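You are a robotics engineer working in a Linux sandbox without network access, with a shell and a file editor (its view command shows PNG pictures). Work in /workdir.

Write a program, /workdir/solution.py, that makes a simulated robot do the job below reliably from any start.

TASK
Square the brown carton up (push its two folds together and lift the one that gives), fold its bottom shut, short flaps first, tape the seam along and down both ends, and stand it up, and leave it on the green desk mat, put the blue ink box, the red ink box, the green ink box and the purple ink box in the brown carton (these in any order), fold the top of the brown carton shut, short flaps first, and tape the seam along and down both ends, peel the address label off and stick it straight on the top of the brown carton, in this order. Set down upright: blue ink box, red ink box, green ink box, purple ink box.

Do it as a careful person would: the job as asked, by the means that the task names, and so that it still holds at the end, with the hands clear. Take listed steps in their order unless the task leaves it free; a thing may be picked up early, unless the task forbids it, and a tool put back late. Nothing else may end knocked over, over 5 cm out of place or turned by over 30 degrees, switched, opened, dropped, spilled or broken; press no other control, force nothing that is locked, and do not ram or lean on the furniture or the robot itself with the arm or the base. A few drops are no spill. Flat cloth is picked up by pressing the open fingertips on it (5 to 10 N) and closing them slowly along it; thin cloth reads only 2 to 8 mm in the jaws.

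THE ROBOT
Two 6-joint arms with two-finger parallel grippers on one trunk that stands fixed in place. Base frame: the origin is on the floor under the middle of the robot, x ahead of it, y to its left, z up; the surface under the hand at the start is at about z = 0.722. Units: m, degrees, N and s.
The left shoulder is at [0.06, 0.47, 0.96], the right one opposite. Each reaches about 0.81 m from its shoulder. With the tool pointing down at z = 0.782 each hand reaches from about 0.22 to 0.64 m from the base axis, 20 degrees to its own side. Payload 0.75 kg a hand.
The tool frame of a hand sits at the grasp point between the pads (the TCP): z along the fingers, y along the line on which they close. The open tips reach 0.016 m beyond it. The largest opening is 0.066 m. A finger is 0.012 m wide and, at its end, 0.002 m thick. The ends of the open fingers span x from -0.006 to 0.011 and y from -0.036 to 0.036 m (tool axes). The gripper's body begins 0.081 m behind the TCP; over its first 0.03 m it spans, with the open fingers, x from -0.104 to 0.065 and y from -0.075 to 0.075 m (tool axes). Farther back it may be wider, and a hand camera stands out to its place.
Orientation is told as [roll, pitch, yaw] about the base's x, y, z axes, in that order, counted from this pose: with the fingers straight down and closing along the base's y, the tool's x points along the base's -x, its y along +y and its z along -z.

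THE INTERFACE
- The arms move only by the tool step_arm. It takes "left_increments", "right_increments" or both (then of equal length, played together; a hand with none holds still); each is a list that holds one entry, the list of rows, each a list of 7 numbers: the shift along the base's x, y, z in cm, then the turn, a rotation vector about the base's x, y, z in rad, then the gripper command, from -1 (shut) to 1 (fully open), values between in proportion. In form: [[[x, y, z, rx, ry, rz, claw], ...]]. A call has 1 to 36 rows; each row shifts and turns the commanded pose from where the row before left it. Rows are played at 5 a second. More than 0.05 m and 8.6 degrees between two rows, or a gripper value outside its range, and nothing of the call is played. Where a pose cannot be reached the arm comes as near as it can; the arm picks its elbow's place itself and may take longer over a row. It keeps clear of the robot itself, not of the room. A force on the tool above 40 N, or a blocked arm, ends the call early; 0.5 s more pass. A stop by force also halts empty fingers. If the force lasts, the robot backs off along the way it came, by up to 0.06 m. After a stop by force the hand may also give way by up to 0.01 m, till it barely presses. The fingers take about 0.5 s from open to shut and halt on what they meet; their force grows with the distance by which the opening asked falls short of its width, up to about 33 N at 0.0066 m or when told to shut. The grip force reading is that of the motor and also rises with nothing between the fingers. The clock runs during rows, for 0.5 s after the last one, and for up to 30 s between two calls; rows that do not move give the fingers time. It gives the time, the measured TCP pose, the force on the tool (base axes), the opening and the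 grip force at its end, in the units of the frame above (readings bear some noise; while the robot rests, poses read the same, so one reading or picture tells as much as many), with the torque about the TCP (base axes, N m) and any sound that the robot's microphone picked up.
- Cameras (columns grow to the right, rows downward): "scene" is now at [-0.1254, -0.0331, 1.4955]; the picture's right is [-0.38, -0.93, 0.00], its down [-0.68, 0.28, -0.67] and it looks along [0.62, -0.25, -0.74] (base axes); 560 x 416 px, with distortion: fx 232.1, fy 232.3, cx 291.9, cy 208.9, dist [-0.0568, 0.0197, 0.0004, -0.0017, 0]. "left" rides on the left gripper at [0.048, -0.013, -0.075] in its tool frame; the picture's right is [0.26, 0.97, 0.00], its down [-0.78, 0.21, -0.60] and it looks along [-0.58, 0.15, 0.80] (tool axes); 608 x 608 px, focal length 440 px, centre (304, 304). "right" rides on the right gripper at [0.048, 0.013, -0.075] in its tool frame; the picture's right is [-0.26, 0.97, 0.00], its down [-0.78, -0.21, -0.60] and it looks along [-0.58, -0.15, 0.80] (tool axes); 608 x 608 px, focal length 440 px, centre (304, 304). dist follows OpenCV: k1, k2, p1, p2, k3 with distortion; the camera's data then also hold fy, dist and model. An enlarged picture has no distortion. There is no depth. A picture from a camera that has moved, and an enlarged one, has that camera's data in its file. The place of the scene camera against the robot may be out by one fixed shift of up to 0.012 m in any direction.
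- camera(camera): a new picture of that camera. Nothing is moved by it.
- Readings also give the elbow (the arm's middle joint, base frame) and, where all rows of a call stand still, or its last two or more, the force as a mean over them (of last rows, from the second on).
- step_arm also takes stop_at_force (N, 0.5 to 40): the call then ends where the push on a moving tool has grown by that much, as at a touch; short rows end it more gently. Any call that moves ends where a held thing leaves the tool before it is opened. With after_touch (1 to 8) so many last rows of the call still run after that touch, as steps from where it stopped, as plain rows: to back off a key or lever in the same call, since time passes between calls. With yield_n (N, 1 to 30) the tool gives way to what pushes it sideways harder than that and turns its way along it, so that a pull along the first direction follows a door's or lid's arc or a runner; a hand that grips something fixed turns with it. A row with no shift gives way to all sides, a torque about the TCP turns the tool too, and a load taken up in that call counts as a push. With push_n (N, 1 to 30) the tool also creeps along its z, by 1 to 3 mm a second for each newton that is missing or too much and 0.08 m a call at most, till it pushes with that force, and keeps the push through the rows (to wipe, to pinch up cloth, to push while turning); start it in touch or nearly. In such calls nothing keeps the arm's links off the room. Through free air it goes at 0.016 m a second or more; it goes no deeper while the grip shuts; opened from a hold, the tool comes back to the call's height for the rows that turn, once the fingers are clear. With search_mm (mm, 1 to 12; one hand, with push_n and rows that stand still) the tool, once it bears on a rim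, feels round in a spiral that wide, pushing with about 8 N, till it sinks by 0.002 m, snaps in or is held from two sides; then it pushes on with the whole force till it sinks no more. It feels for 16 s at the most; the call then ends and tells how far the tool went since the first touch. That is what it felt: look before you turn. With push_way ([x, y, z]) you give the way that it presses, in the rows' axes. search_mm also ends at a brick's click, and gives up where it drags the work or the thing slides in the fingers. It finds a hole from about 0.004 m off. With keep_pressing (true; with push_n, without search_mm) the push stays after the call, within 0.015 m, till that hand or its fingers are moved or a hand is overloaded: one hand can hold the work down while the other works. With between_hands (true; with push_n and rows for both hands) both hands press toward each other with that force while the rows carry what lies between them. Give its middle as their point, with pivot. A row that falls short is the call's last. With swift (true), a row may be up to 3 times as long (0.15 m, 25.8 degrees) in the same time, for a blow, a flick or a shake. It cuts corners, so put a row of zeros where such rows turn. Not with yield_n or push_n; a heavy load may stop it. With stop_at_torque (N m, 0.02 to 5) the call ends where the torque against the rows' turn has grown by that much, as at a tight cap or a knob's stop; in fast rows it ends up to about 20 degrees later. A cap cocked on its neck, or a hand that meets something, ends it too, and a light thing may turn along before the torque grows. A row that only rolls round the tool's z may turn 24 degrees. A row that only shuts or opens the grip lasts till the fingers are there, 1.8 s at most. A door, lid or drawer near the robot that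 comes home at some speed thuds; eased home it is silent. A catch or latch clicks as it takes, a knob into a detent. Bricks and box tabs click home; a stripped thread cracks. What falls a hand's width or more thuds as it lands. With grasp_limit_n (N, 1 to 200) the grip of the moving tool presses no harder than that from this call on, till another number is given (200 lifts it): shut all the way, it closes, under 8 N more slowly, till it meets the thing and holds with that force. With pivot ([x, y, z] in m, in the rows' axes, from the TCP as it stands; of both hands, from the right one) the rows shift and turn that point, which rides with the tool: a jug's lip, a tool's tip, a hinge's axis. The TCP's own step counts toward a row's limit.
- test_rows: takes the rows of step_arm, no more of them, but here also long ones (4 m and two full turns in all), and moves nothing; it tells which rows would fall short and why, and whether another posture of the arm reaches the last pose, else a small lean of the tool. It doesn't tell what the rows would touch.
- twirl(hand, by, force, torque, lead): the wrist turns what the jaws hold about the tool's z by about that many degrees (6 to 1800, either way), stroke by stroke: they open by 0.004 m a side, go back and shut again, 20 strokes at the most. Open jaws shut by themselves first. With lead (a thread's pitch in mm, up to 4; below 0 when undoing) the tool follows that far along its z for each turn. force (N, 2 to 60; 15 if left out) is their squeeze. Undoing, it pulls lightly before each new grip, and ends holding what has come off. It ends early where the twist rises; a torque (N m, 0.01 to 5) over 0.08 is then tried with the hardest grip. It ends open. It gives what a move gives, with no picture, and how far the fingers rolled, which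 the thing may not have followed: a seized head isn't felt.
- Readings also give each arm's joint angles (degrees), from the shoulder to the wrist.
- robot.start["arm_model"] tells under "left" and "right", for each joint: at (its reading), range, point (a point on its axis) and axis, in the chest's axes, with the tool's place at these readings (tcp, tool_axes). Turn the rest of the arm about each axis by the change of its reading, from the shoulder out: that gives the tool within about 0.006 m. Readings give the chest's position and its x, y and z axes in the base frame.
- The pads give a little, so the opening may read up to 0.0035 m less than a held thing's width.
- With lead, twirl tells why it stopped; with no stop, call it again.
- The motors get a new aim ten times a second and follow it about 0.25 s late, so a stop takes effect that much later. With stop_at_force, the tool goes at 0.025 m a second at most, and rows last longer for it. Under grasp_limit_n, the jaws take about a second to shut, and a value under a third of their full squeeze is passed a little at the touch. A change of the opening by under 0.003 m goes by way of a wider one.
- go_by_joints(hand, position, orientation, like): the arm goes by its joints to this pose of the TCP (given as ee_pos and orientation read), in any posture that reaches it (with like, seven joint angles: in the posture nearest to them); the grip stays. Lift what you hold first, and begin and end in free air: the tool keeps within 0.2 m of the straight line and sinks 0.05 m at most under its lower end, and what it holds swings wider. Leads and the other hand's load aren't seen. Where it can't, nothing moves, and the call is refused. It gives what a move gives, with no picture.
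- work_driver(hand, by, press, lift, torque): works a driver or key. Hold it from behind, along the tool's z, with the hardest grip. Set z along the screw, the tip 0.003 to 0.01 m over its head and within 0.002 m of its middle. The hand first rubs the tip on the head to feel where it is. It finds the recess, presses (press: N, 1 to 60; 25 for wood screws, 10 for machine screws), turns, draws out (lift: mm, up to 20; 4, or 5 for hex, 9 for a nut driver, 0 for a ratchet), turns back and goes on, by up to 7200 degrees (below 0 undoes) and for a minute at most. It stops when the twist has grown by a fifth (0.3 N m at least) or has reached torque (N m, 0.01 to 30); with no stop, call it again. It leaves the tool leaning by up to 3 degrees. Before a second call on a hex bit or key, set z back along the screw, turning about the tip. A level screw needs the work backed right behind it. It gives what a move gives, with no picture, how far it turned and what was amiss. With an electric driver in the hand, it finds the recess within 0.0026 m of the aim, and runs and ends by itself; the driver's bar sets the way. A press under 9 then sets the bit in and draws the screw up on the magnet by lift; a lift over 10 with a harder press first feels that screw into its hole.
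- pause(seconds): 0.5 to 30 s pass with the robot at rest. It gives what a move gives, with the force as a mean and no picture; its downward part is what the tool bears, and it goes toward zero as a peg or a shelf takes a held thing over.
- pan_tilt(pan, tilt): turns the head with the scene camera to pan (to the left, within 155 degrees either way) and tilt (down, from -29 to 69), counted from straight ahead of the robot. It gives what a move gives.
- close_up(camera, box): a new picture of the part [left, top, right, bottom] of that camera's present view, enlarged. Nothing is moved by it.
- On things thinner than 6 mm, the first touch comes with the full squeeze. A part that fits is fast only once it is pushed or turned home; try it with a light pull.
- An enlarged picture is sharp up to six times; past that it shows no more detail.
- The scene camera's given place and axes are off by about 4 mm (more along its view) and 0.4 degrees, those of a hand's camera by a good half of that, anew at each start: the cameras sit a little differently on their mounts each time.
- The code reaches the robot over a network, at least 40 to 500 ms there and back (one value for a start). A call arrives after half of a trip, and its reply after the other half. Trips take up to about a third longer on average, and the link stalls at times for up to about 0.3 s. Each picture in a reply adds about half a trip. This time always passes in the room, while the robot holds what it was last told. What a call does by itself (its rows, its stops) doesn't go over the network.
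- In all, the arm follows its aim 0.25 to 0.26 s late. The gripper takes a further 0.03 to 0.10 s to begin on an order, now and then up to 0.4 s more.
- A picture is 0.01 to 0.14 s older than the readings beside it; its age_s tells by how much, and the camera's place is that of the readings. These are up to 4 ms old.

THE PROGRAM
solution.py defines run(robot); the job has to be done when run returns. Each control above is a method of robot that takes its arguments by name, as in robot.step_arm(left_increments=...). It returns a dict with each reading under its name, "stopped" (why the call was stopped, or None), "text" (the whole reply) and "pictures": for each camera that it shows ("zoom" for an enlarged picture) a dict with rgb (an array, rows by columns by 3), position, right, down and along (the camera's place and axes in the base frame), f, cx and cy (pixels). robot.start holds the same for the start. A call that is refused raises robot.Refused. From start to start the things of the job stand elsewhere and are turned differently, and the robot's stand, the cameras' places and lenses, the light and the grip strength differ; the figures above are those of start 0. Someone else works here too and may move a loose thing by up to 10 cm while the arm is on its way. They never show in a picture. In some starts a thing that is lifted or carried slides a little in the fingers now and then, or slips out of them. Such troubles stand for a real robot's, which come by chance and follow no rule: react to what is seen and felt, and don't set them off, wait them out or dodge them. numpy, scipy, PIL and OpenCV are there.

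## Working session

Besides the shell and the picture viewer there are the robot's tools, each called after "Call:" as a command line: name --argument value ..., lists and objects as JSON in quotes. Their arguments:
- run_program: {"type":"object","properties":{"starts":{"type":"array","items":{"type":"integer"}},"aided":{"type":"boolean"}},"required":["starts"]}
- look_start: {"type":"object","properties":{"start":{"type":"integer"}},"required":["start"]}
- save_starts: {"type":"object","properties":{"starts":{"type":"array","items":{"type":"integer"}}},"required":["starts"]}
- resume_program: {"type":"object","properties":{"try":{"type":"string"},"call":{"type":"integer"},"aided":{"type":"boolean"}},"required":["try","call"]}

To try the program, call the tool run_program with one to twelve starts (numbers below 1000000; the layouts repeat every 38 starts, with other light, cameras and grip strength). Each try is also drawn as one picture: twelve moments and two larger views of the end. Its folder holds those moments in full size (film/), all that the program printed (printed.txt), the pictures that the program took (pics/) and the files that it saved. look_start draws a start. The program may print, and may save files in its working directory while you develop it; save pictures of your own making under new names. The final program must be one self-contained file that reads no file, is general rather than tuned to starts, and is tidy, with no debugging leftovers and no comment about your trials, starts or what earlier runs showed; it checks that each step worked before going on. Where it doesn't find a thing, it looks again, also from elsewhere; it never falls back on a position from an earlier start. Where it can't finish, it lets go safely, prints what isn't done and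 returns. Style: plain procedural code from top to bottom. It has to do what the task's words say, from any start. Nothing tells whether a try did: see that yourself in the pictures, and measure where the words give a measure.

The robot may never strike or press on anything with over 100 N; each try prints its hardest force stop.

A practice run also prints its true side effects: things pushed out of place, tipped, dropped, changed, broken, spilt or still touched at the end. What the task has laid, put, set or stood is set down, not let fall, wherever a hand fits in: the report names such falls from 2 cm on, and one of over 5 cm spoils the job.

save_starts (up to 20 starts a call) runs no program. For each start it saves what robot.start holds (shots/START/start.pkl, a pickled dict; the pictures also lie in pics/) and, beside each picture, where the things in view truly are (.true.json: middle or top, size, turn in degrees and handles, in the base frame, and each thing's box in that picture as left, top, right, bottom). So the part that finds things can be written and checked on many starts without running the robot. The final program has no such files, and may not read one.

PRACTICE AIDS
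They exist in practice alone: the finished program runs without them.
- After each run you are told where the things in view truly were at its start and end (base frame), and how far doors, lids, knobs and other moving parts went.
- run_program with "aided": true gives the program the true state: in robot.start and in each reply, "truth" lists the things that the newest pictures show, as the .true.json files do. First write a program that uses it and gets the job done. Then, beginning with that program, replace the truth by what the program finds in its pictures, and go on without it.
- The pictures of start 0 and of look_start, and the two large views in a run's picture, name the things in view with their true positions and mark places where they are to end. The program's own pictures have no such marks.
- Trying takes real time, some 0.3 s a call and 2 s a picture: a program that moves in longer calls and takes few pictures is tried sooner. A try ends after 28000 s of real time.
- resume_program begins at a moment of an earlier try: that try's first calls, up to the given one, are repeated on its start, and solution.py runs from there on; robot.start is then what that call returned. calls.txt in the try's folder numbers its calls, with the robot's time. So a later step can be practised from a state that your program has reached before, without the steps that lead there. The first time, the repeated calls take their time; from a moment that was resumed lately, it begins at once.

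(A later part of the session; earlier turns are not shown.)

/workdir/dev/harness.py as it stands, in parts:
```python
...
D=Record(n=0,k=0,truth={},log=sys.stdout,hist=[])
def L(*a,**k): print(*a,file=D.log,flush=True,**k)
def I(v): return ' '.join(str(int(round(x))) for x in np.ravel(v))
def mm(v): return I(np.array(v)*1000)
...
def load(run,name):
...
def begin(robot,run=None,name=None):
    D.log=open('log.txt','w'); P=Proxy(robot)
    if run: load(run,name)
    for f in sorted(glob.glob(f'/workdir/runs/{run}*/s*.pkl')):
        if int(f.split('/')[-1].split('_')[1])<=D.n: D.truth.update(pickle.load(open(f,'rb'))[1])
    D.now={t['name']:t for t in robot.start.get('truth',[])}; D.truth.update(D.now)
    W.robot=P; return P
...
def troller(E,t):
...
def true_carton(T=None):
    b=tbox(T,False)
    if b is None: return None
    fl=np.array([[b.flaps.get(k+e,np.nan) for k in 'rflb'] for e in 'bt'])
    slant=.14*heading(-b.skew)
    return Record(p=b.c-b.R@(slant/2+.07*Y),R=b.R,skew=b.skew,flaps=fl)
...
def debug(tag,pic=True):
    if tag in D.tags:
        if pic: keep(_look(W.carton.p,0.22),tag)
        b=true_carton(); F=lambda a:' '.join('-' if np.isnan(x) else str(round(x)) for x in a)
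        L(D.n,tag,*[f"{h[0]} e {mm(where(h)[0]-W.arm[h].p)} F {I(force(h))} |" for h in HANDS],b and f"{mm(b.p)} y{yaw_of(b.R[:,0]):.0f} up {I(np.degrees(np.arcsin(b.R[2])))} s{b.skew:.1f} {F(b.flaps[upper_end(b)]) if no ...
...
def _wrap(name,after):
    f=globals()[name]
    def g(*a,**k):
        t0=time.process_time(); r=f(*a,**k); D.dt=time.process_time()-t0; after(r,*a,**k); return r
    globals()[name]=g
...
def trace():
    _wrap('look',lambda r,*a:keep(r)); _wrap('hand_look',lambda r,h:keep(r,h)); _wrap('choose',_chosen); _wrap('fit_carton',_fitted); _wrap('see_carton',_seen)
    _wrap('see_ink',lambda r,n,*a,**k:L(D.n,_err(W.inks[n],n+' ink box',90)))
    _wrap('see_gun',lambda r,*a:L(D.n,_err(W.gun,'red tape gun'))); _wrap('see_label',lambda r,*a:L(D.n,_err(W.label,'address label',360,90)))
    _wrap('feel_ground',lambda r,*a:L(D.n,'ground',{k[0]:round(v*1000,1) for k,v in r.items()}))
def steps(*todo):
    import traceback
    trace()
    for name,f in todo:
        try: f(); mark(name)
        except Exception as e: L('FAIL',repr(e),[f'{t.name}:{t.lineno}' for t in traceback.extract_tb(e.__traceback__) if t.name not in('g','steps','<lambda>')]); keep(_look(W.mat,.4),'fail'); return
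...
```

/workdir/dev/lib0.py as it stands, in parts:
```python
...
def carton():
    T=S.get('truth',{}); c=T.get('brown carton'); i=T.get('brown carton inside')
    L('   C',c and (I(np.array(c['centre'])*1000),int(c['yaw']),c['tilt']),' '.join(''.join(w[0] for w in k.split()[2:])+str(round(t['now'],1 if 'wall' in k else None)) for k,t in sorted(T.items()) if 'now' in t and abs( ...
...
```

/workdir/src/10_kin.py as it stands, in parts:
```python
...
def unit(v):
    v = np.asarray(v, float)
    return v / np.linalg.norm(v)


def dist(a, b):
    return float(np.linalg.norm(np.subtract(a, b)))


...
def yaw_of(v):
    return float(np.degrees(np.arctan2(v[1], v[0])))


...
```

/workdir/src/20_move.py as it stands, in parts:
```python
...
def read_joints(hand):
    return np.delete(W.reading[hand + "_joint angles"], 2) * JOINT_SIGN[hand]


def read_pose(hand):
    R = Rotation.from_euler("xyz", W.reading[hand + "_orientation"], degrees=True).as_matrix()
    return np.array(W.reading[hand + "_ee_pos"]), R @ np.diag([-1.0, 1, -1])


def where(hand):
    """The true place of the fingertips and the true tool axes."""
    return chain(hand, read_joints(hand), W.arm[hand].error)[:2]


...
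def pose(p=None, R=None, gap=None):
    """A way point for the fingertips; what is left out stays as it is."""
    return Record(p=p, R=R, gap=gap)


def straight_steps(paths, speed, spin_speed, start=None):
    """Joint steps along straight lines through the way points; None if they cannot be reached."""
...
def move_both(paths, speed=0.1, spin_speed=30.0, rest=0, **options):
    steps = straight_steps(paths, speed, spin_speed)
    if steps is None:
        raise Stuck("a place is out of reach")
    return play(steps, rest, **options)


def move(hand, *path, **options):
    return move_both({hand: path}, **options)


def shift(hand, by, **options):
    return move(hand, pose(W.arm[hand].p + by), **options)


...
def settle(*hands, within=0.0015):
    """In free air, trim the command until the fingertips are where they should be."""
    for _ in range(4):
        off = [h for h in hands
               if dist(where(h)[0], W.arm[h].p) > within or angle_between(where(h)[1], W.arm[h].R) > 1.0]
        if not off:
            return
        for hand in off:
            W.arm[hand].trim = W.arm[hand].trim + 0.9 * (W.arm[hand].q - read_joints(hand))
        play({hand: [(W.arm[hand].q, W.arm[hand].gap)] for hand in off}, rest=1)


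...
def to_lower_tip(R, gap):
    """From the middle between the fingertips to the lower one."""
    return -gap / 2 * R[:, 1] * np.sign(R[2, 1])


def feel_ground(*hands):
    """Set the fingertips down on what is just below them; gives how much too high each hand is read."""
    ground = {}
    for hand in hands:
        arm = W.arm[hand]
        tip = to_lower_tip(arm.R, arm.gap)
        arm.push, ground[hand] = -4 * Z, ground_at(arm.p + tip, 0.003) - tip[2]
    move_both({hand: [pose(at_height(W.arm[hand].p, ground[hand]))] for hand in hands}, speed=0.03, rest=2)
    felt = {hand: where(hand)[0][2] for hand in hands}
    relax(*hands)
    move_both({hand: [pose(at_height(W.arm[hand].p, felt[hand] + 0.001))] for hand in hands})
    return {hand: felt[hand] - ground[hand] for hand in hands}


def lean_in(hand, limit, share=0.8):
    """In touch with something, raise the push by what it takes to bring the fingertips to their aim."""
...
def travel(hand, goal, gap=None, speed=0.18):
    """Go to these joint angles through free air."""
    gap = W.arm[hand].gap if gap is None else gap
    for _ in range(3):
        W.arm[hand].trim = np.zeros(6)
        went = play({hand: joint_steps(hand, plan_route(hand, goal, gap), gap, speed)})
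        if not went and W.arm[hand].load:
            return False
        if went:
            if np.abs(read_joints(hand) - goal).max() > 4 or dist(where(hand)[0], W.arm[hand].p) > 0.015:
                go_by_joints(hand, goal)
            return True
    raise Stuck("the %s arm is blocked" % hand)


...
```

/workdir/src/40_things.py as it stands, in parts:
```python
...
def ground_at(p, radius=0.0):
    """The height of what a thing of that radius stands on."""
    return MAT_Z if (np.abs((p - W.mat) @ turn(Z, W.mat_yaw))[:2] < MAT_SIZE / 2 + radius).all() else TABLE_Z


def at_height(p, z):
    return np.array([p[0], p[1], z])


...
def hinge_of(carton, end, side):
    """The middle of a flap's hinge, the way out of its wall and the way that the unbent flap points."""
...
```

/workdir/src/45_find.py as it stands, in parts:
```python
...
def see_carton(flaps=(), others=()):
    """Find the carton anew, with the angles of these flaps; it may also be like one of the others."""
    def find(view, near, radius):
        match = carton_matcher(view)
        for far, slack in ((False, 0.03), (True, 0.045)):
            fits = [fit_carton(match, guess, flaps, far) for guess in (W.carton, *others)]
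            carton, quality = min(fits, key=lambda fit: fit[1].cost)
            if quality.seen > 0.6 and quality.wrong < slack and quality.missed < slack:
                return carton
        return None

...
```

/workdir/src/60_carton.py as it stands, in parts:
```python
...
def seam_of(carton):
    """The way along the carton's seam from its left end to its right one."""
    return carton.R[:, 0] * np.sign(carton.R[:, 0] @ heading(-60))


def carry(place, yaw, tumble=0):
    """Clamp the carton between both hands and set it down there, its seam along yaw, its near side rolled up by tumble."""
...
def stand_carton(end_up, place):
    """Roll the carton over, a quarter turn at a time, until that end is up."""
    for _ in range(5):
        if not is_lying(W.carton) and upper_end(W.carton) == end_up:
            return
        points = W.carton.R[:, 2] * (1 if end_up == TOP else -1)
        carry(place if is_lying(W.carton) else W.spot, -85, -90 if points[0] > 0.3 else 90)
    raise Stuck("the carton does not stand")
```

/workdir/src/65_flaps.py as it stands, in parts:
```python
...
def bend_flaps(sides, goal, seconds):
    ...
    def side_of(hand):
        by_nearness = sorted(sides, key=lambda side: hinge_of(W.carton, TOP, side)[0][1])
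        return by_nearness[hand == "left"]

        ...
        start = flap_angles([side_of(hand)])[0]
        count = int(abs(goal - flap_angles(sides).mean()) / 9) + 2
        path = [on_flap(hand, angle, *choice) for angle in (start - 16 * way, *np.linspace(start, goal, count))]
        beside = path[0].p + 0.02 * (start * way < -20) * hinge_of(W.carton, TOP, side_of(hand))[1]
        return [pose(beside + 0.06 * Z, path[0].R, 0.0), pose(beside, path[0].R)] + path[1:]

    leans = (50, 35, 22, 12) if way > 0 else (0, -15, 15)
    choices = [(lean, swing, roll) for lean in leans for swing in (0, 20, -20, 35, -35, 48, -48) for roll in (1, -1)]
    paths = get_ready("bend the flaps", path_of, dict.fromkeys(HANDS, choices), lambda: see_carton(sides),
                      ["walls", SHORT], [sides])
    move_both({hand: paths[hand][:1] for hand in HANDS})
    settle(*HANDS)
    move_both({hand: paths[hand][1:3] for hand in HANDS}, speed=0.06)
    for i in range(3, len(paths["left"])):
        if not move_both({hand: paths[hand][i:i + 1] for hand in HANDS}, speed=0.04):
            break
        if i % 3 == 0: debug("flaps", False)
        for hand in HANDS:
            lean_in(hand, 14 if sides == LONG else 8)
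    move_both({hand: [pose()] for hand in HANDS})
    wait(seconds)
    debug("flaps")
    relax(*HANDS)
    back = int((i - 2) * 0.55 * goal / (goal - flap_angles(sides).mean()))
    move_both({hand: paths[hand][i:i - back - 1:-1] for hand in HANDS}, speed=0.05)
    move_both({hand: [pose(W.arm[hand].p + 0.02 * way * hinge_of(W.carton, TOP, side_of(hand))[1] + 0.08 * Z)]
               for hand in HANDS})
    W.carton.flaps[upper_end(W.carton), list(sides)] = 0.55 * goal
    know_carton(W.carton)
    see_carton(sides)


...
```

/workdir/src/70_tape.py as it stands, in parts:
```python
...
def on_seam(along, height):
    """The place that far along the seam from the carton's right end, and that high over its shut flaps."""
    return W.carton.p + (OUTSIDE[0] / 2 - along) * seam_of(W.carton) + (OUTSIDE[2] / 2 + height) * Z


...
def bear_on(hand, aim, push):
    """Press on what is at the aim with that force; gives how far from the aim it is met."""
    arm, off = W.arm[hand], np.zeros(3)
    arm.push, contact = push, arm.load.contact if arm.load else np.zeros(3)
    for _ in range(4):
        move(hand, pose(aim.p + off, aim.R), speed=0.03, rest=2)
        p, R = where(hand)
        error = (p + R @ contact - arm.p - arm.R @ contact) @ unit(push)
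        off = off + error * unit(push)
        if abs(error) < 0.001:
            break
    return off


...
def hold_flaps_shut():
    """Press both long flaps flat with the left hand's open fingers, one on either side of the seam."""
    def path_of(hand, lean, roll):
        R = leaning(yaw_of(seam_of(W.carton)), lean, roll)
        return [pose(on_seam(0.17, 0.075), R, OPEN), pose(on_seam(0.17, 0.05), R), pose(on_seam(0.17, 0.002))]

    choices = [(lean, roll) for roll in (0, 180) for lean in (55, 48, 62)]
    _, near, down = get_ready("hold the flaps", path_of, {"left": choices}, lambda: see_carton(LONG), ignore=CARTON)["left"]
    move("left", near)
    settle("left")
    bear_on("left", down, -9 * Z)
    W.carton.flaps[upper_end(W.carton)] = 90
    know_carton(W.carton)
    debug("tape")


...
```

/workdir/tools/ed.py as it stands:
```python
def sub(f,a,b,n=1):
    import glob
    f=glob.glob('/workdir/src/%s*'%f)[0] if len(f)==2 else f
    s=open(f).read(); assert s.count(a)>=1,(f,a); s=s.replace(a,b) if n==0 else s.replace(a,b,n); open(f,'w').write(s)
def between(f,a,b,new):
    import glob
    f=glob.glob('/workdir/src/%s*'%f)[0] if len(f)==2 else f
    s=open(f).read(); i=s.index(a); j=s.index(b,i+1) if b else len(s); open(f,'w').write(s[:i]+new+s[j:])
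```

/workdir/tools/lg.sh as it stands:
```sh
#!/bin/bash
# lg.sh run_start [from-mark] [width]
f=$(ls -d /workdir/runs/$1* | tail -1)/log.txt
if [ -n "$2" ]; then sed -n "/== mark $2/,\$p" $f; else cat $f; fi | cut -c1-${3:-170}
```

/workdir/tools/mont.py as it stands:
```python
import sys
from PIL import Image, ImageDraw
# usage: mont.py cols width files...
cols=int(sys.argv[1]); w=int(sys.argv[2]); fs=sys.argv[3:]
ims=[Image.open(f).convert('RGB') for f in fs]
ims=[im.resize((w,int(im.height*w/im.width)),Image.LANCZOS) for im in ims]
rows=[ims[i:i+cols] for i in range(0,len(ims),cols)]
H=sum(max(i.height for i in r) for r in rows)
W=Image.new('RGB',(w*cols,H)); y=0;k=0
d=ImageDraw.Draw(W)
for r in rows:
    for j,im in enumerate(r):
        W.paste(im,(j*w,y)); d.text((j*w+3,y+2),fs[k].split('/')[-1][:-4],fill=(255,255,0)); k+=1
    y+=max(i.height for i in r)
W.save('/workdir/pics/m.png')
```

View /workdir/pics/m.png

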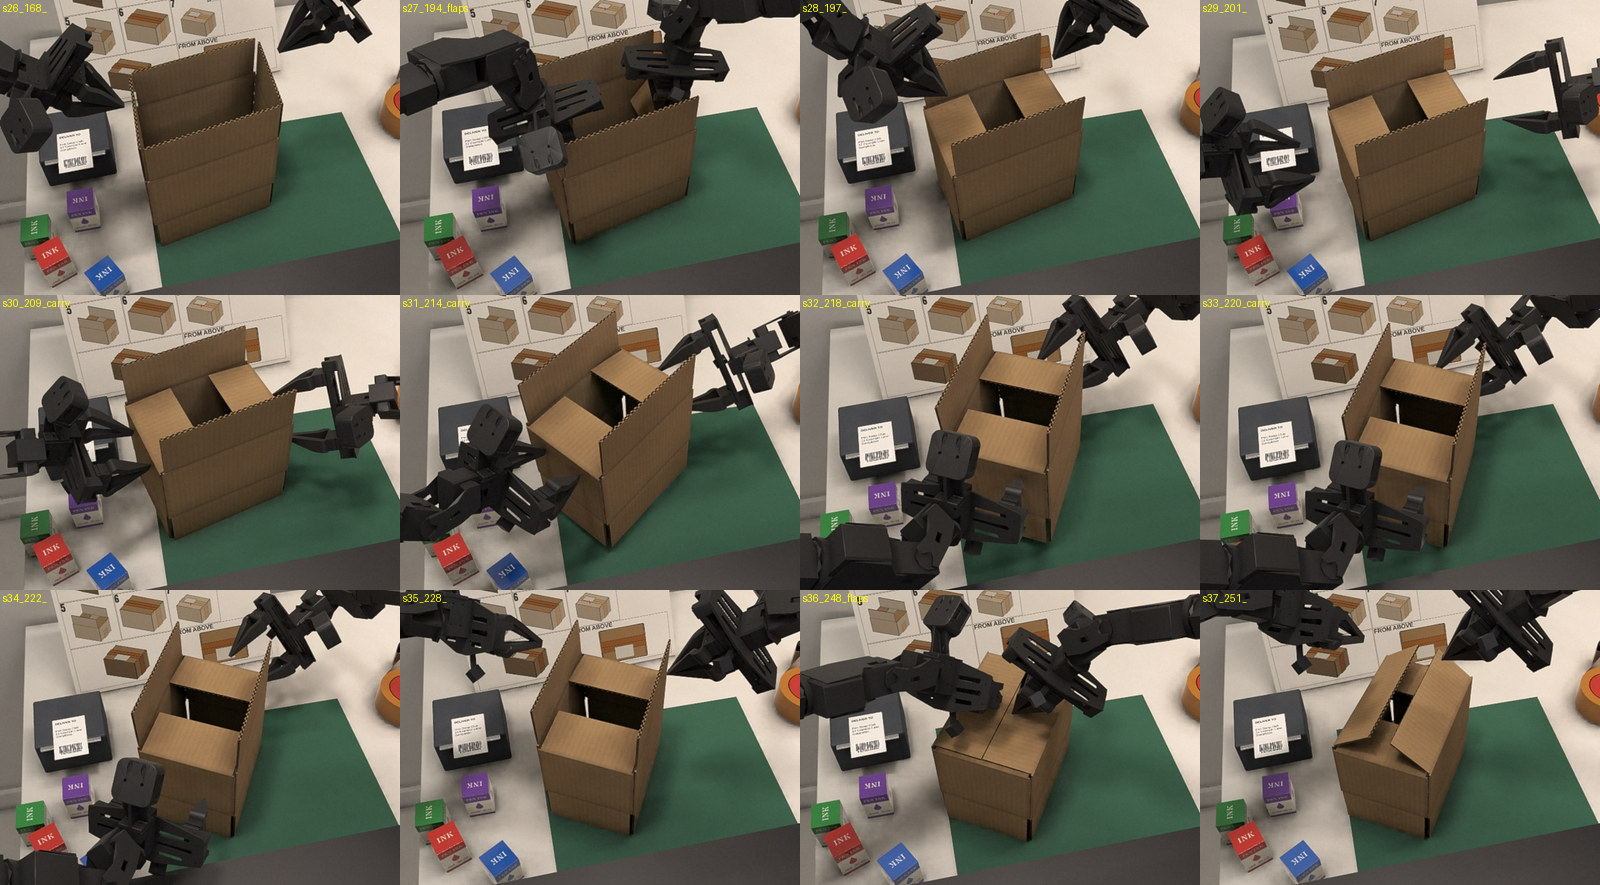

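```bash
cd /workdir; cat > tools/jq.py <<'E'
import sys; sys.path.insert(0,'/workdir/dev')
from off import *
h=sys.argv[1]
for pat in sys.argv[2:]:
  for f in sorted(glob.glob('/workdir/runs/'+pat+'*.pkl')):
    vars(W).update(pickle.load(open(f,'rb'))[2]); a=W.arm[h]
    c=a.command; 
    print(f.split('/')[-1][:-4],'q',I(a.q),'d',np.round(read_joints(h)-a.q,1),'trim',np.round(a.trim,1),'e',mm(where(h)[0]-a.p),'cmd-meas',mm(c[0]-read_pose(h)[0]),'P',I(a.push))
E
python3 tools/jq.py left '057_start8/s[23]' ; python3 tools/jq.py left '057_start34/s[34]'; sed -n '139,150p' runs/057_start8/calls.txt | cut -c1-200
```

```text
s20_142_ q -56 31 120 14 -39 28 d [ 0.4  0.9 -0.2  1.4 -1.3 -0.8] trim [0. 0. 0. 0. 0. 0.] e 0 0 -4 cmd-meas 2 -4 12 P 0 0 0
s21_149_carry q -59 40 108 10 -36 30 d [-0.3 -1.6  0.8  0.4  0.5 -0.2] trim [-0.4 -2.4  0.8 -1.5  1.3  1.1] e -3 0 11 cmd-meas -8 -13 17 P 1 -8 0
s22_154_carry q -43 28 99 85 -39 -76 d [-1.2 -1.8  1.3 -3.5  0.2  3.2] trim [-0.4 -2.4  0.8 -1.5  1.3  1.1] e -10 -6 16 cmd-meas -2 -7 17 P 1 -8 0
s23_158_carry q -32 41 85 90 -68 -115 d [-0.9 -2.2  1.9 -3.3  0.8  2.9] trim [-0.4 -2.4  0.8 -1.5  1.3  1.1] e -4 -7 19 cmd-meas -4 -12 16 P 1 -8 0
s24_160_carry q -32 47 85 88 -68 -110 d [-0.7 -1.8  1.1 -2.8  0.3  2.7] trim [-0.4 -2.4  0.8 -1.5  1.3  1.1] e -1 -7 18 cmd-meas -5 -13 15 P 1 -8 0
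s25_162_ q -29 45 90 89 -70 -106 d [-0.5 -1.6  1.4 -2.6  0.2  2.8] trim [-0.4 -2.4  0.8 -1.5  1.3  1.1] e -1 -4 14 cmd-meas 5 -1 26 P 0 0 0
s26_168_ q -41 14 95 124 -44 -15 d [-0.4  0.5  0.2 -0.1  0.3  0.6] trim [0. 0. 0. 0. 0. 0.] e -2 -2 -6 cmd-meas 4 -1 15 P 0 0 0
s27_194_flaps q -53 41 63 168 -65 -51 d [-0.4 -0.4 -0.6 -0.4  0.2 -0.7] trim [ 0.4 -1.4  0.4 -0.4  0.6 -0.1] e -2 -7 8 cmd-meas 8 8 4 P -1 2 -8
s28_197_ q -47 24 74 148 -56 -38 d [ 0.3 -1.   0.6 -0.4  0.3  0.2] trim [ 0.4 -1.4  0.4 -0.4  0.6 -0.1] e 1 2 7 cmd-meas 3 1 32 P 0 0 0
s29_201_ q -40 16 124 57 -34 -40 d [ 0.3  1.2  0.1 -1.6 -2.2  1.6] trim [0. 0. 0. 0. 0. 0.] e -1 -2 -3 cmd-meas 3 -2 12 P 0 0 0
s30_209_carry q -44 26 115 52 -32 -37 d [ 0.  -1.5  0.3 -0.2  0.2  0.4] trim [-0.4 -2.3 -0.3  0.7  2.1 -0.9] e 1 0 12 cmd-meas -5 -13 16 P 2 -8 0
s31_214_carry q -63 21 118 -29 -23 17 d [ 0.4 -1.5  0.9  6.1 -0.2 -5.7] trim [-0.4 -2.3 -0.3  0.7  2.1 -0.9] e -5 -2 11 cmd-meas 4 -8 20 P 5 -6 0
s32_218_carry q -79 30 102 -90 -42 55 d [ 0.3 -1.7  1.   4.5  1.7 -5.3] trim [-0.4 -2.3 -0.3  0.7  2.1 -0.9] e -2 -7 15 cmd-meas 12 -2 19 P 7 -4 0
s33_220_carry q -79 32 102 -87 -42 51 d [ 0.1 -1.8  0.6  4.3  1.5 -5.5] trim [-0.4 -2.3 -0.3  0.7  2.1 -0.9] e -4 -10 18 cmd-meas 13 1 14 P 7 -4 0
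s34_222_ q -82 30 107 -87 -45 48 d [-0.3 -1.8  0.8  4.   2.1 -4.7] trim [-0.4 -2.3 -0.3  0.7  2.1 -0.9] e -9 -11 14 cmd-meas 0 -3 24 P 0 0 0
s35_228_ q -43 21 87 -60 31 38 d [-0.1  0.2 -0.5  0.1  0.3 -0.1] trim [0. 0. 0. 0. 0. 0.] e -1 -2 1 cmd-meas 2 0 10 P 0 0 0
s36_248_flaps q -55 35 78 -26 22 -2 d [-0.4  0.  -0.6 -0.3 -0.7  0.1] trim [0. 0. 0. 0. 0. 0.] e -1 -6 6 cmd-meas 1 3 -6 P 1 -2 -9
s37_251_ q -48 24 77 -37 34 11 d [ 0.  -0.1  0.2 -0.2 -0.   0.4] trim [0. 0. 0. 0. 0. 0.] e -1 1 0 cmd-meas 1 1 29 P 0 0 0
s38_255_ q -74 23 87 -124 -40 98 d [-0.  -0.3 -0.  -0.6  0.2  0.7] trim [0. 0. 0. 0. 0. 0.] e -2 -1 2 cmd-meas 2 -4 8 P 0 0 0
s39_261_tape q -74 28 92 -113 -36 84 d [-0.  -0.2  0.1 -0.6 -0.1  0.2] trim [0. 0. 0. 0. 0. 0.] e -1 1 1 cmd-meas 0 -2 13 P 0 0 -9
s30_187_carry q -31 51 76 95 -64 -105 d [-0.8 -0.1  0.1 -0.  -0.2 -0.3] trim [-0.   0.1 -0.4  0.1 -0.1 -0.2] e -8 -5 1 cmd-meas -2 -13 12 P 1 -8 0
s31_189_ q -28 48 81 96 -65 -102 d [-0.   0.1 -0.6 -0.1 -0.3 -0.5] trim [-0.   0.1 -0.4  0.1 -0.1 -0.2] e 1 -2 3 cmd-meas 3 -1 21 P 0 0 0
s32_195_ q -39 23 81 130 -46 -17 d [-0.2 -0.2  0.1  0.3  0.4  0.1] trim [0. 0. 0. 0. 0. 0.] e -1 -1 1 cmd-meas 3 -2 10 P 0 0 0
s33_221_flaps q -50 54 38 171 -74 -52 d [-0.7 -0.1 -0.5  0.2  0.1 -0.6] trim [-0.2  0.1 -0.5  0.1 -0.6 -0.1] e -4 -6 4 cmd-meas 16 16 -2 P 2 3 -7
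s34_224_ q -45 33 59 152 -59 -40 d [-0.3  0.2 -1.   0.5 -0.8 -0.6] trim [-0.2  0.1 -0.5  0.1 -0.6 -0.1] e -2 -2 2 cmd-meas 0 2 30 P 0 0 0
s35_228_ q -34 28 106 81 -39 -52 d [ 0.2  0.   0.2 -0.5 -0.4 -0.1] trim [0. 0. 0. 0. 0. 0.] e 0 1 0 cmd-meas 4 -4 9 P 0 0 0
s36_234_carry q -39 36 98 76 -35 -51 d [-0.2  0.3 -0.4  0.6 -0.1 -0.6] trim [-0.3  0.4 -0.6 -0.1 -0.1  0.2] e -2 -2 -1 cmd-meas -9 -17 12 P 1 -8 0
s37_239_carry q -54 27 110 5 -18 -4 d [-0.4  0.5 -0.4  0.8 -0.1  0.1] trim [-0.3  0.4 -0.6 -0.1 -0.1  0.2] e -3 -4 -2 cmd-meas 4 -5 25 P 4 -7 0
s38_243_carry q -71 32 102 -75 -32 53 d [0.4 0.2 0.1 0.9 0.1 0.1] trim [-0.3  0.4 -0.6 -0.1 -0.1  0.2] e 3 1 -1 cmd-meas 12 -2 14 P 7 -4 0
s39_245_carry q -71 34 102 -71 -33 48 d [ 0.2  0.3 -0.2  0.6 -0.2  0.2] trim [-0.3  0.4 -0.6 -0.1 -0.1  0.2] e 2 0 -1 cmd-meas 12 -1 13 P 7 -4 0
s40_247_ q -73 31 108 -70 -35 44 d [ 0.1  0.3 -0.3  1.1  0.  -1.1] trim [-0.3  0.4 -0.6 -0.1 -0.1  0.2] e 1 -3 0 cmd-meas -1 -4 18 P 0 0 0
s41_252_ q -35 48 37 -49 75 18 d [ 0.1  0.8 -1.5  0.3  0.7 -0.8] trim [0. 0. 0. 0. 0. 0.] e 2 0 0 cmd-meas 0 -2 11 P 0 0 0
s42_272_flaps q -46 54 38 -32 64 4 d [-1.7 -0.8  0.8  0.5 -1.2  0.2] trim [-0.5 -1.9  1.4 -0.2 -0.9  0.6] e -13 -11 5 cmd-meas 10 7 4 P 3 -5 -13
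s43_274_fail q -43 51 40 -40 66 12 d [-0.3 -2.2  1.4 -0.2 -0.8  0.7] trim [-0.5 -1.9  1.4 -0.2 -0.9  0.6] e -3 -1 17 cmd-meas -3 -1 28 P 0 0 0
139 318.4 s step_arm
140 319.9 s step_arm
141 323.2 s go_by_joints
142 323.7 s close_up
143 326.5 s step_arm
144 327.9 s step_arm
145 329.2 s step_arm
146 330.6 s step_arm
147 332.4 s step_arm
148 334.3 s step_arm
149 334.7 s close_up
150 338.3 s step_arm
```

```bash
cd /workdir; PYTHONPATH=tools python3 - <<'E'
from ed import *
sub('20','''            W.arm[hand].trim = W.arm[hand].trim + 0.9 * (W.arm[hand].q - read_joints(hand))
''','''            arm, change = W.arm[hand], 0.8 * (W.arm[hand].q - read_joints(hand))
            arm.trim, arm.way = arm.trim + change, np.clip(arm.way + change / 0.25, -1, 1)
''')
sub('20','''            if np.abs(read_joints(hand) - goal).max() > 4 or dist(where(hand)[0], W.arm[hand].p) > 0.015:''','''            if np.abs(read_joints(hand) - goal).max() > 2 or dist(where(hand)[0], W.arm[hand].p) > 0.004:''')
sub('20','''    ground = {}
    for hand in hands:
        arm = W.arm[hand]
        tip = to_lower_tip(arm.R, arm.gap)
        arm.push, ground[hand] = -4 * Z, ground_at(arm.p + tip, 0.003) - tip[2]
    move_both({hand: [pose(at_height(W.arm[hand].p, ground[hand]))] for hand in hands}, speed=0.03, rest=2)
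''','''    ground, paths = {}, {}
    for hand in hands:
        arm = W.arm[hand]
        tip, corner = to_lower_tip(arm.R, arm.gap), min(-0.006 * arm.R[2, 0], 0.009 * arm.R[2, 0])
        arm.push, ground[hand] = -4 * Z, ground_at(arm.p + tip, 0.003) - tip[2]
        paths[hand] = [pose(at_height(arm.p, ground[hand] - corner))]
    move_both(paths, speed=0.03, rest=2)
''')
sub('20','''def shift(hand, by, **options):
    return move(hand, pose(W.arm[hand].p + by), **options)
''','''def away(hand, by):
    """A way point that far from where the hand is, drawn toward its shoulder if it is out of reach."""
    arm = W.arm[hand]
    inward = unit(at_height(SHOULDER[hand] - arm.p + 0.2 * arm.R[:, 2], 0))
    ends = [pose(arm.p + share * by + drawn * inward) for share in (1, 0.6, 0.3) for drawn in (0, 0.02, 0.04, -0.02)]
    return next((end for end in ends if straight_steps({hand: [end]}, 0.1, 30.0)), pose())


def shift(hand, by, **options):
    return move(hand, away(hand, by), **options)
''')
sub('65','''    move_both({hand: [pose(W.arm[hand].p + 0.02 * way * hinge_of(W.carton, TOP, side_of(hand))[1] + 0.08 * Z)]
               for hand in HANDS})''','''    move_both({hand: [away(hand, 0.02 * way * hinge_of(W.carton, TOP, side_of(hand))[1] + 0.08 * Z)] for hand in HANDS})''')
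sub('65',''', lambda: see_carton(sides),
                      ["walls", SHORT], [sides])''',''', see_carton, ["walls", SHORT], [sides])''')
sub('45','''for far, slack in ((False, 0.03), (True, 0.045)):''','''for far, seen, slack in ((False, 0.4, 0.035), (True, 0.6, 0.05)):''')
sub('45','quality.seen > 0.6','quality.seen > seen')
sub('60','''        points = W.carton.R[:, 2] * (1 if end_up == TOP else -1)
''','''        if abs(yaw_of(seam_of(W.carton)) + 88) > 14:
            carry(W.spot, -85)
        points = W.carton.R[:, 2] * (1 if end_up == TOP else -1)
''')
sub('70','''    bear_on("left", down, -9 * Z)
''','''    for _ in range(4):
        move("left", down, speed=0.04, rest=1)
        lean_in("left", 24)
        debug("tape", False)
''')
sub('70','pose(on_seam(0.17, 0.002))','pose(on_seam(0.17, 0.003))')
sub('dev/harness.py',"_wrap('see_gun',lambda r,*a:","_wrap('see_gun',lambda r,*a,**k:")
sub('dev/harness.py','''        b=true_carton(); F=lambda''','''        if tag=='tape' and pic and W.arm['right'].load: troller(on_seam(0,0),-seam_of(W.carton))
        b=true_carton(); F=lambda''')
sub('dev/harness.py',"    _wrap('feel_ground'","    _wrap('bear_on',lambda r,*a:L(D.n,'bear',mm(r))); _wrap('feel_ground'")
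E
cat > solution.py <<'E'
import sys; sys.path.insert(0,'/workdir/dev')
from harness import *
def run(robot):
    P=begin(robot,'057_start8','long'); D.tags={'tape'}
    steps(('hold',hold_flaps_shut),('gun',take_gun),('strip1',tape_from_right_end),('down',hold_carton_down),('strip2',tape_down_left_end),('back',put_gun_back))
E
```

```text
(no output)
```

Call:
resume_program --try "057_start8" --call 252 --aided true

```text
start 8: the program ran to its end; ended at 804 s after 102 calls; force stops 1, the hardest at 43 N; side effects: wp gun is still touched; picture: runs/058_start8/film.png
truly, at the start (base frame, m): brown carton middle [0.39, -0.207, 0.724], turned -110.0 degrees; green desk mat top [0.37, -0.19, 0.722], turned -90.0 degrees; blue ink box middle [0.241, 0.088, 0.751], turned 121.0 degrees; brown carton inside top [0.343, -0.19, 0.795], turned -110.0 degrees; red ink box middle [0.291, 0.164, 0.751], turned -69.0 degrees; green ink box middle [0.399, 0.042, 0.751], turned -159.0 degrees; purple ink box middle [0.377, 0.117, 0.751], turned 90.0 degrees; address label middle [0.47, 0.119, 0.795], turned -88.0 degrees; brown carton left wall middle [0.4, -0.178, 0.73], turned to 2.0 degrees (shut 90.0, open 0.0); brown carton left bottom flap middle [0.318, -0.148, 0.73], turned to 0.0 degrees (shut 90.0, open 0.0); brown carton front bottom flap middle [0.304, -0.175, 0.724], turned to 0.0 degrees (shut 90.0, open 0.0); brown carton back wall middle [0.342, -0.338, 0.733], turned to 178.0 degrees (shut 90.0, open 0.0); brown carton back bottom flap middle [0.256, -0.307, 0.733], turned to 0.0 degrees (shut 90.0, open 0.0); brown carton left top flap middle [0.482, -0.208, 0.73], turned to 0.0 degrees (shut 90.0, open 0.0); brown carton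 front top flap middle [0.476, -0.238, 0.724], turned to 0.0 degrees (shut 90.0, open 0.0); brown carton back top flap middle [0.427, -0.369, 0.733], turned to 0.0 degrees (shut 90.0, open 0.0)
truly, at the end (base frame, m): brown carton middle [0.332, -0.201, 0.848], turned -41.0 degrees; blue ink box middle [0.241, 0.088, 0.751], turned 121.0 degrees; red ink box middle [0.291, 0.164, 0.751], turned -69.0 degrees; green ink box middle [0.34, 0.188, 0.751], turned 0.0 degrees; purple ink box middle [0.377, 0.117, 0.751], turned 90.0 degrees; address label middle [0.47, 0.119, 0.795], turned -88.0 degrees; red tape gun middle [0.265, -0.047, 1.153], turned -6.0 degrees; brown carton back bottom flap middle [0.403, -0.12, 0.904], turned to 89.9 degrees (shut 90.0, open 0.0); brown carton left bottom flap middle [0.329, -0.103, 0.9], turned to 89.7 degrees (shut 90.0, open 0.0); brown carton front bottom flap middle [0.355, -0.175, 0.904], turned to 89.8 degrees (shut 90.0, open 0.0); brown carton left wall middle [0.302, -0.08, 0.848], turned to 90.1 degrees (shut 90.0, open 0.0); brown carton left top flap middle [0.302, -0.08, 0.761], turned to 0.0 degrees (shut 90.0, open 0.0); brown carton front top flap middle [0.332, -0.201, 0.757], turned to 1.5 degrees (shut 90.0, open 0.0); label feeder middle [0.51, 0.12, 0.757], turned -88.0 degrees; carton leaflet middle [0.74, -0.088, 0.853], turned -86.0 degrees
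truly, parts that move: brown carton left wall turns from 90 (shut) to 0 (open) degrees: 2 at the start, 2 to 135 on the way, 90.1 at the end; brown carton left bottom flap turns from 90 (shut) to 0 (open) degrees: 0 at the start, 0 to 140.6 on the way, 89.7 at the end; brown carton front bottom flap turns from 90 (shut) to 0 (open) degrees: 0 at the start, -9.2 to 90.3 on the way, 89.8 at the end; brown carton back wall turns from 90 (shut) to 0 (open) degrees: 178 at the start, 45 to 178 on the way, 89.9 at the end; brown carton back bottom flap turns from 90 (shut) to 0 (open) degrees: 0 at the start, -9.8 to 90.4 on the way, 89.9 at the end; brown carton left top flap turns from 90 (shut) to 0 (open) degrees: 0 at the start, 0 to 0 on the way, 0 at the end; brown carton front top flap turns from 90 (shut) to 0 (open) degrees: 0 at the start, -5.1 to 4.7 on the way, 1.5 at the end; brown carton back top flap turns from 90 (shut) to 0 (open) degrees: 0 at the start, -1.4 to 11.5 on the way, -1.2 at the end
```

```bash
cd /workdir; tools/lg.sh 058
```

```text
252 choose hold_flaps_shut l(55,0) r1.00 0s
255 carton 385 -98 -31 err -2 2 -1 y1.3 t0 skew 87/90 flaps 84 47 88 50 / 87 53 87 53 (- - 0 -) q 69 2 2 x1
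261 tape l e 1 -4 15 F -1 -2 9 | r e 0 2 8 F 1 2 -2 | 386 -100 848 y-32 up 0 0 -90 s90.1 89 75 89 79
262 tape l e 0 -3 8 F 0 0 10 | r e 0 2 8 F 1 2 -1 | 386 -100 848 y-32 up 0 0 -90 s90.1 90 86 90 88
263 tape l e 0 -3 6 F 1 -4 14 | r e 0 2 9 F 1 2 -2 | 386 -100 848 y-32 up 0 0 -90 s90.1 90 90 90 90
264 tape l e 0 -3 7 F 0 -3 16 | r e 0 2 9 F 2 0 -1 | 386 -100 848 y-32 up 0 0 -90 s90.1 90 90 90 90
265 tape l e 0 -3 7 F 0 -3 16 | r e 0 2 9 F 2 0 -1 | 386 -100 848 y-32 up 0 0 -90 s90.1 90 90 90 90
== mark hold call 266 t 604.1
266 choose path_to_gun r(0) r1.00 0s
268 red tape gun 438 -521 749 err -1 -1 0 y0 tilt0
== mark gun call 273 t 620.2
273 choose tape_from_right_end r(-10,-15) r0.09 0s
   why r (-10,-5)J41.4 (-10,-15)sheet1.5 (-10,5)limit (-20,-5)sheet-0.4 (-20,-15)sheet-0.4 (-20,5)limit (-30,-5)sheet-1.7 (-30,-15)sheet-1.7
283 bear -45 27 0
   roller -12 -23 -77 tilt 5 axis 2 -5 G -46 36 18 beta 37 twist 16
285 tape l e 1 -1 6 F -1 1 18 | r e 0 0 5 F 16 0 -4 | 384 -98 850 y-32 up 1 0 -89 s90.2 90 90 90 90
  !! 286 step_arm heard: rip
   roller -4 -23 -21 tilt 5 axis 1 -5 G -45 36 18 beta 37 twist 16
287 tape l e 0 -2 7 F -1 2 19 | r e -4 5 3 F 7 -2 -9 | 379 -95 854 y-32 up 4 0 -86 s90.2 90 90 90 90
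291 bear 0 0 4
   roller 24 -13 15 tilt -18 axis 0 -3 G -57 13 22 beta 36 twist -4
293 tape l e 0 -2 5 F 0 0 15 | r e 0 1 2 F -7 -2 -1 | 385 -99 848 y-32 up 0 0 -90 s90.2 90 90 90 90
  !! 294 step_arm heard: snap, rip
   roller 68 -9 15 tilt -18 axis 0 -3 G -57 13 21 beta 36 twist -5
295 tape l e 0 -2 5 F 0 0 16 | r e 0 -3 4 F 10 2 2 | 385 -99 848 y-32 up 0 0 -90 s90.2 90 90 90 90
  !! 296 step_arm heard: rip, rip
   roller 116 -9 13 tilt -17 axis 0 -3 G -58 14 22 beta 36 twist -4
297 tape l e 0 -2 5 F -1 0 16 | r e 0 -4 4 F 8 4 3 | 385 -99 848 y-32 up 0 0 -90 s90.2 90 90 90 90
  !! 302 step_arm heard: rip
303 bear 0 0 3
   roller 122 -2 14 tilt -18 axis -1 -1 G -58 13 19 beta 34 twist -5
305 tape l e 1 1 2 F 2 0 0 | r e -2 0 4 F -7 -3 -1 | 385 -99 848 y-32 up 0 0 -90 s90.2 90 90 90 90
  !! 306 step_arm heard: rip
   roller 160 -2 14 tilt -18 axis 0 -1 G -58 13 20 beta 34 twist -5
307 tape l e 1 1 2 F 3 1 0 | r e -1 -3 3 F 7 4 3 | 385 -99 848 y-32 up 0 0 -90 s90.2 90 90 90 90
  !! 308 step_arm heard: rip
   roller 202 -1 14 tilt -18 axis 0 -1 G -58 13 18 beta 33 twist -5
309 tape l e 0 1 2 F 3 0 -1 | r e -1 -1 2 F 6 4 4 | 383 -98 851 y-32 up 1 0 -89 s90.2 90 90 90 90
  !! 311 step_arm heard: snap
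   roller 196 -9 104 tilt -16 axis 1 -2 G -58 18 20 beta 34 twist -1
312 tape l e 1 1 3 F 2 0 0 | r e -1 2 3 F -5 -4 -9 | 386 -99 848 y-32 up 0 0 -90 s90.2 90 90 90 90
== mark strip1 call 313 t 707.8
313 choose hold_carton_down l(60,60,0) r1.00 0s
318 carton 381 -98 -30 err -4 1 -1 y2.2 t0 skew 87/90 flaps 90 90 90 90 / 90 90 90 90 (- - - -) q 77 4 0 x2
321 bear 0 0 7
== mark down call 322 t 737.5
322 choose tape_down_left_end r(55) r1.00 0s
333 bear 0 0 -33
   roller 200 -99 -16 tilt 53 axis -21 -17 G -41 17 42 beta 60 twist 0
335 tape l e 17 12 0 F 4 0 1 | r e -7 5 5 F -9 2 10 | 391 -104 849 y-30 up 0 1 -89 s90.1 90 90 90 90
   roller 199 -98 -17 tilt 54 axis -20 -16 G -40 18 43 beta 60 twist -1
337 tape l e 15 11 0 F 5 -1 1 | r e 7 0 2 F -2 -4 5 | 390 -107 848 y-30 up 0 0 -90 s90.1 90 90 90 90
343 bear 56 -32 0
   roller 170 -87 -16 tilt 52 axis -23 -11 G -42 12 44 beta 59 twist -5
345 tape l e 40 28 0 F 12 2 0 | r e -6 1 -3 F -16 9 -5 | 409 -125 848 y-30 up 0 0 -90 s90.1 90 90 90 90
   roller 153 -101 -21 tilt 63 axis -27 -9 G -40 17 41 beta 60 twist 1
347 tape l e 48 34 0 F 12 3 -1 | r e -6 6 14 F -16 2 10 | 426 -130 850 y-31 up 0 2 -88 s90.1 90 90 90 90
   roller 238 -89 74 tilt 55 axis -17 -14 G -42 17 42 beta 59 twist 0
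350 tape l e 1 1 0 F 2 -1 1 | r e 24 -5 -6 F 0 4 -8 | 383 -146 848 y-41 up 0 0 -90 s90.1 90 90 90 90
== mark strip2 call 352 t 799.4
352 choose path_to_gun r(33,0) r1.00 0s
  !! 353 step_arm stopped in row 13 (right hand): the arm was blocked; the commanded pose is now the measured one
FAIL Stuck('the tape gun cannot be put back') ['put_gun_back:41']
```

```bash
cd /workdir; ls runs/058_start8/*.png | xargs -n1 basename | tr '\n' ' '; cd runs/058_start8; python3 ../../tools/mont.py 3 530 s*_285_*.png s*_287_*.png s*_297_*.png s*_312_*.png s*_318_*.png s*_335_*.png s*_345_*.png s*_350*.png s*fail.png; cd ../..; python3 tools/jq.py right '058_start8/s*_31[28]' '058_start8/s*_335' '058_start8/s*fail'; sed -n '1,400p' runs/058_start8/calls.txt | awk '$1>=313 && $1<=335' | tr '\n' ';'
```

```text
film.png s01_255_.png s02_265_tape.png s03_268_right.png s04_285_tape.png s05_287_tape.png s06_293_tape.png s07_295_tape.png s08_297_tape.png s09_305_tape.png s10_307_tape.png s11_309_tape.png s12_312_tape.png s13_318_.png s14_335_tape.png s15_337_tape.png s16_345_tape.png s17_347_tape.png s18_350_tape.png s19_354_fail.png s12_312_tape q 40 -3 85 -146 -47 -19 d [ 0.5 -0.2 -0.1 -0.8  0.6  0.7] trim [ 0.1 -0.3 -0.3 -0.  -0.1 -0.1] e -1 2 3 cmd-meas -2 -1 17 P 0 0 0
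s13_318_ q -35 -20 95 0 95 0 d [ 0.1  0.  -0.1  0.   0.2 -0.2] trim [0. 0. 0. 0. 0. 0.] e 0 1 0 cmd-meas 1 -1 7 P 0 0 0
s14_335_tape q 94 13 107 -86 58 -122 d [ 0.7 -0.1 -0.6 -0.3 -0.5  1.8] trim [-2.8  0.1 -0.   0.8  0.4 -1.1] e -7 5 5 cmd-meas 30 -14 -9 P 0 0 -8
s19_354_fail q 93 2 88 -72 70 -136 d [0. 0. 0. 0. 0. 0.] trim [0. 0. 0. 0. 0. 0.] e 0 0 0 cmd-meas 0 0 0 P 0 0 0
313 707.8 s pause;314 716.1 s step_arm;315 718.9 s step_arm;316 720.1 s go_by_joints;317 726.0 s step_arm;318 726.5 s close_up;319 732.7 s step_arm;320 734.4 s step_arm;321 736.0 s step_arm;322 737.5 s pause;323 745.9 s step_arm;324 749.4 s step_arm;325 751.4 s step_arm;326 752.8 s step_arm;327 754.2 s step_arm;328 755.6 s step_arm;329 757.0 s step_arm;330 759.0 s step_arm;331 761.2 s step_arm;332 763.0 s step_arm;333 764.6 s step_arm;334 766.0 s step_arm;335 766.5 s close_up;
```

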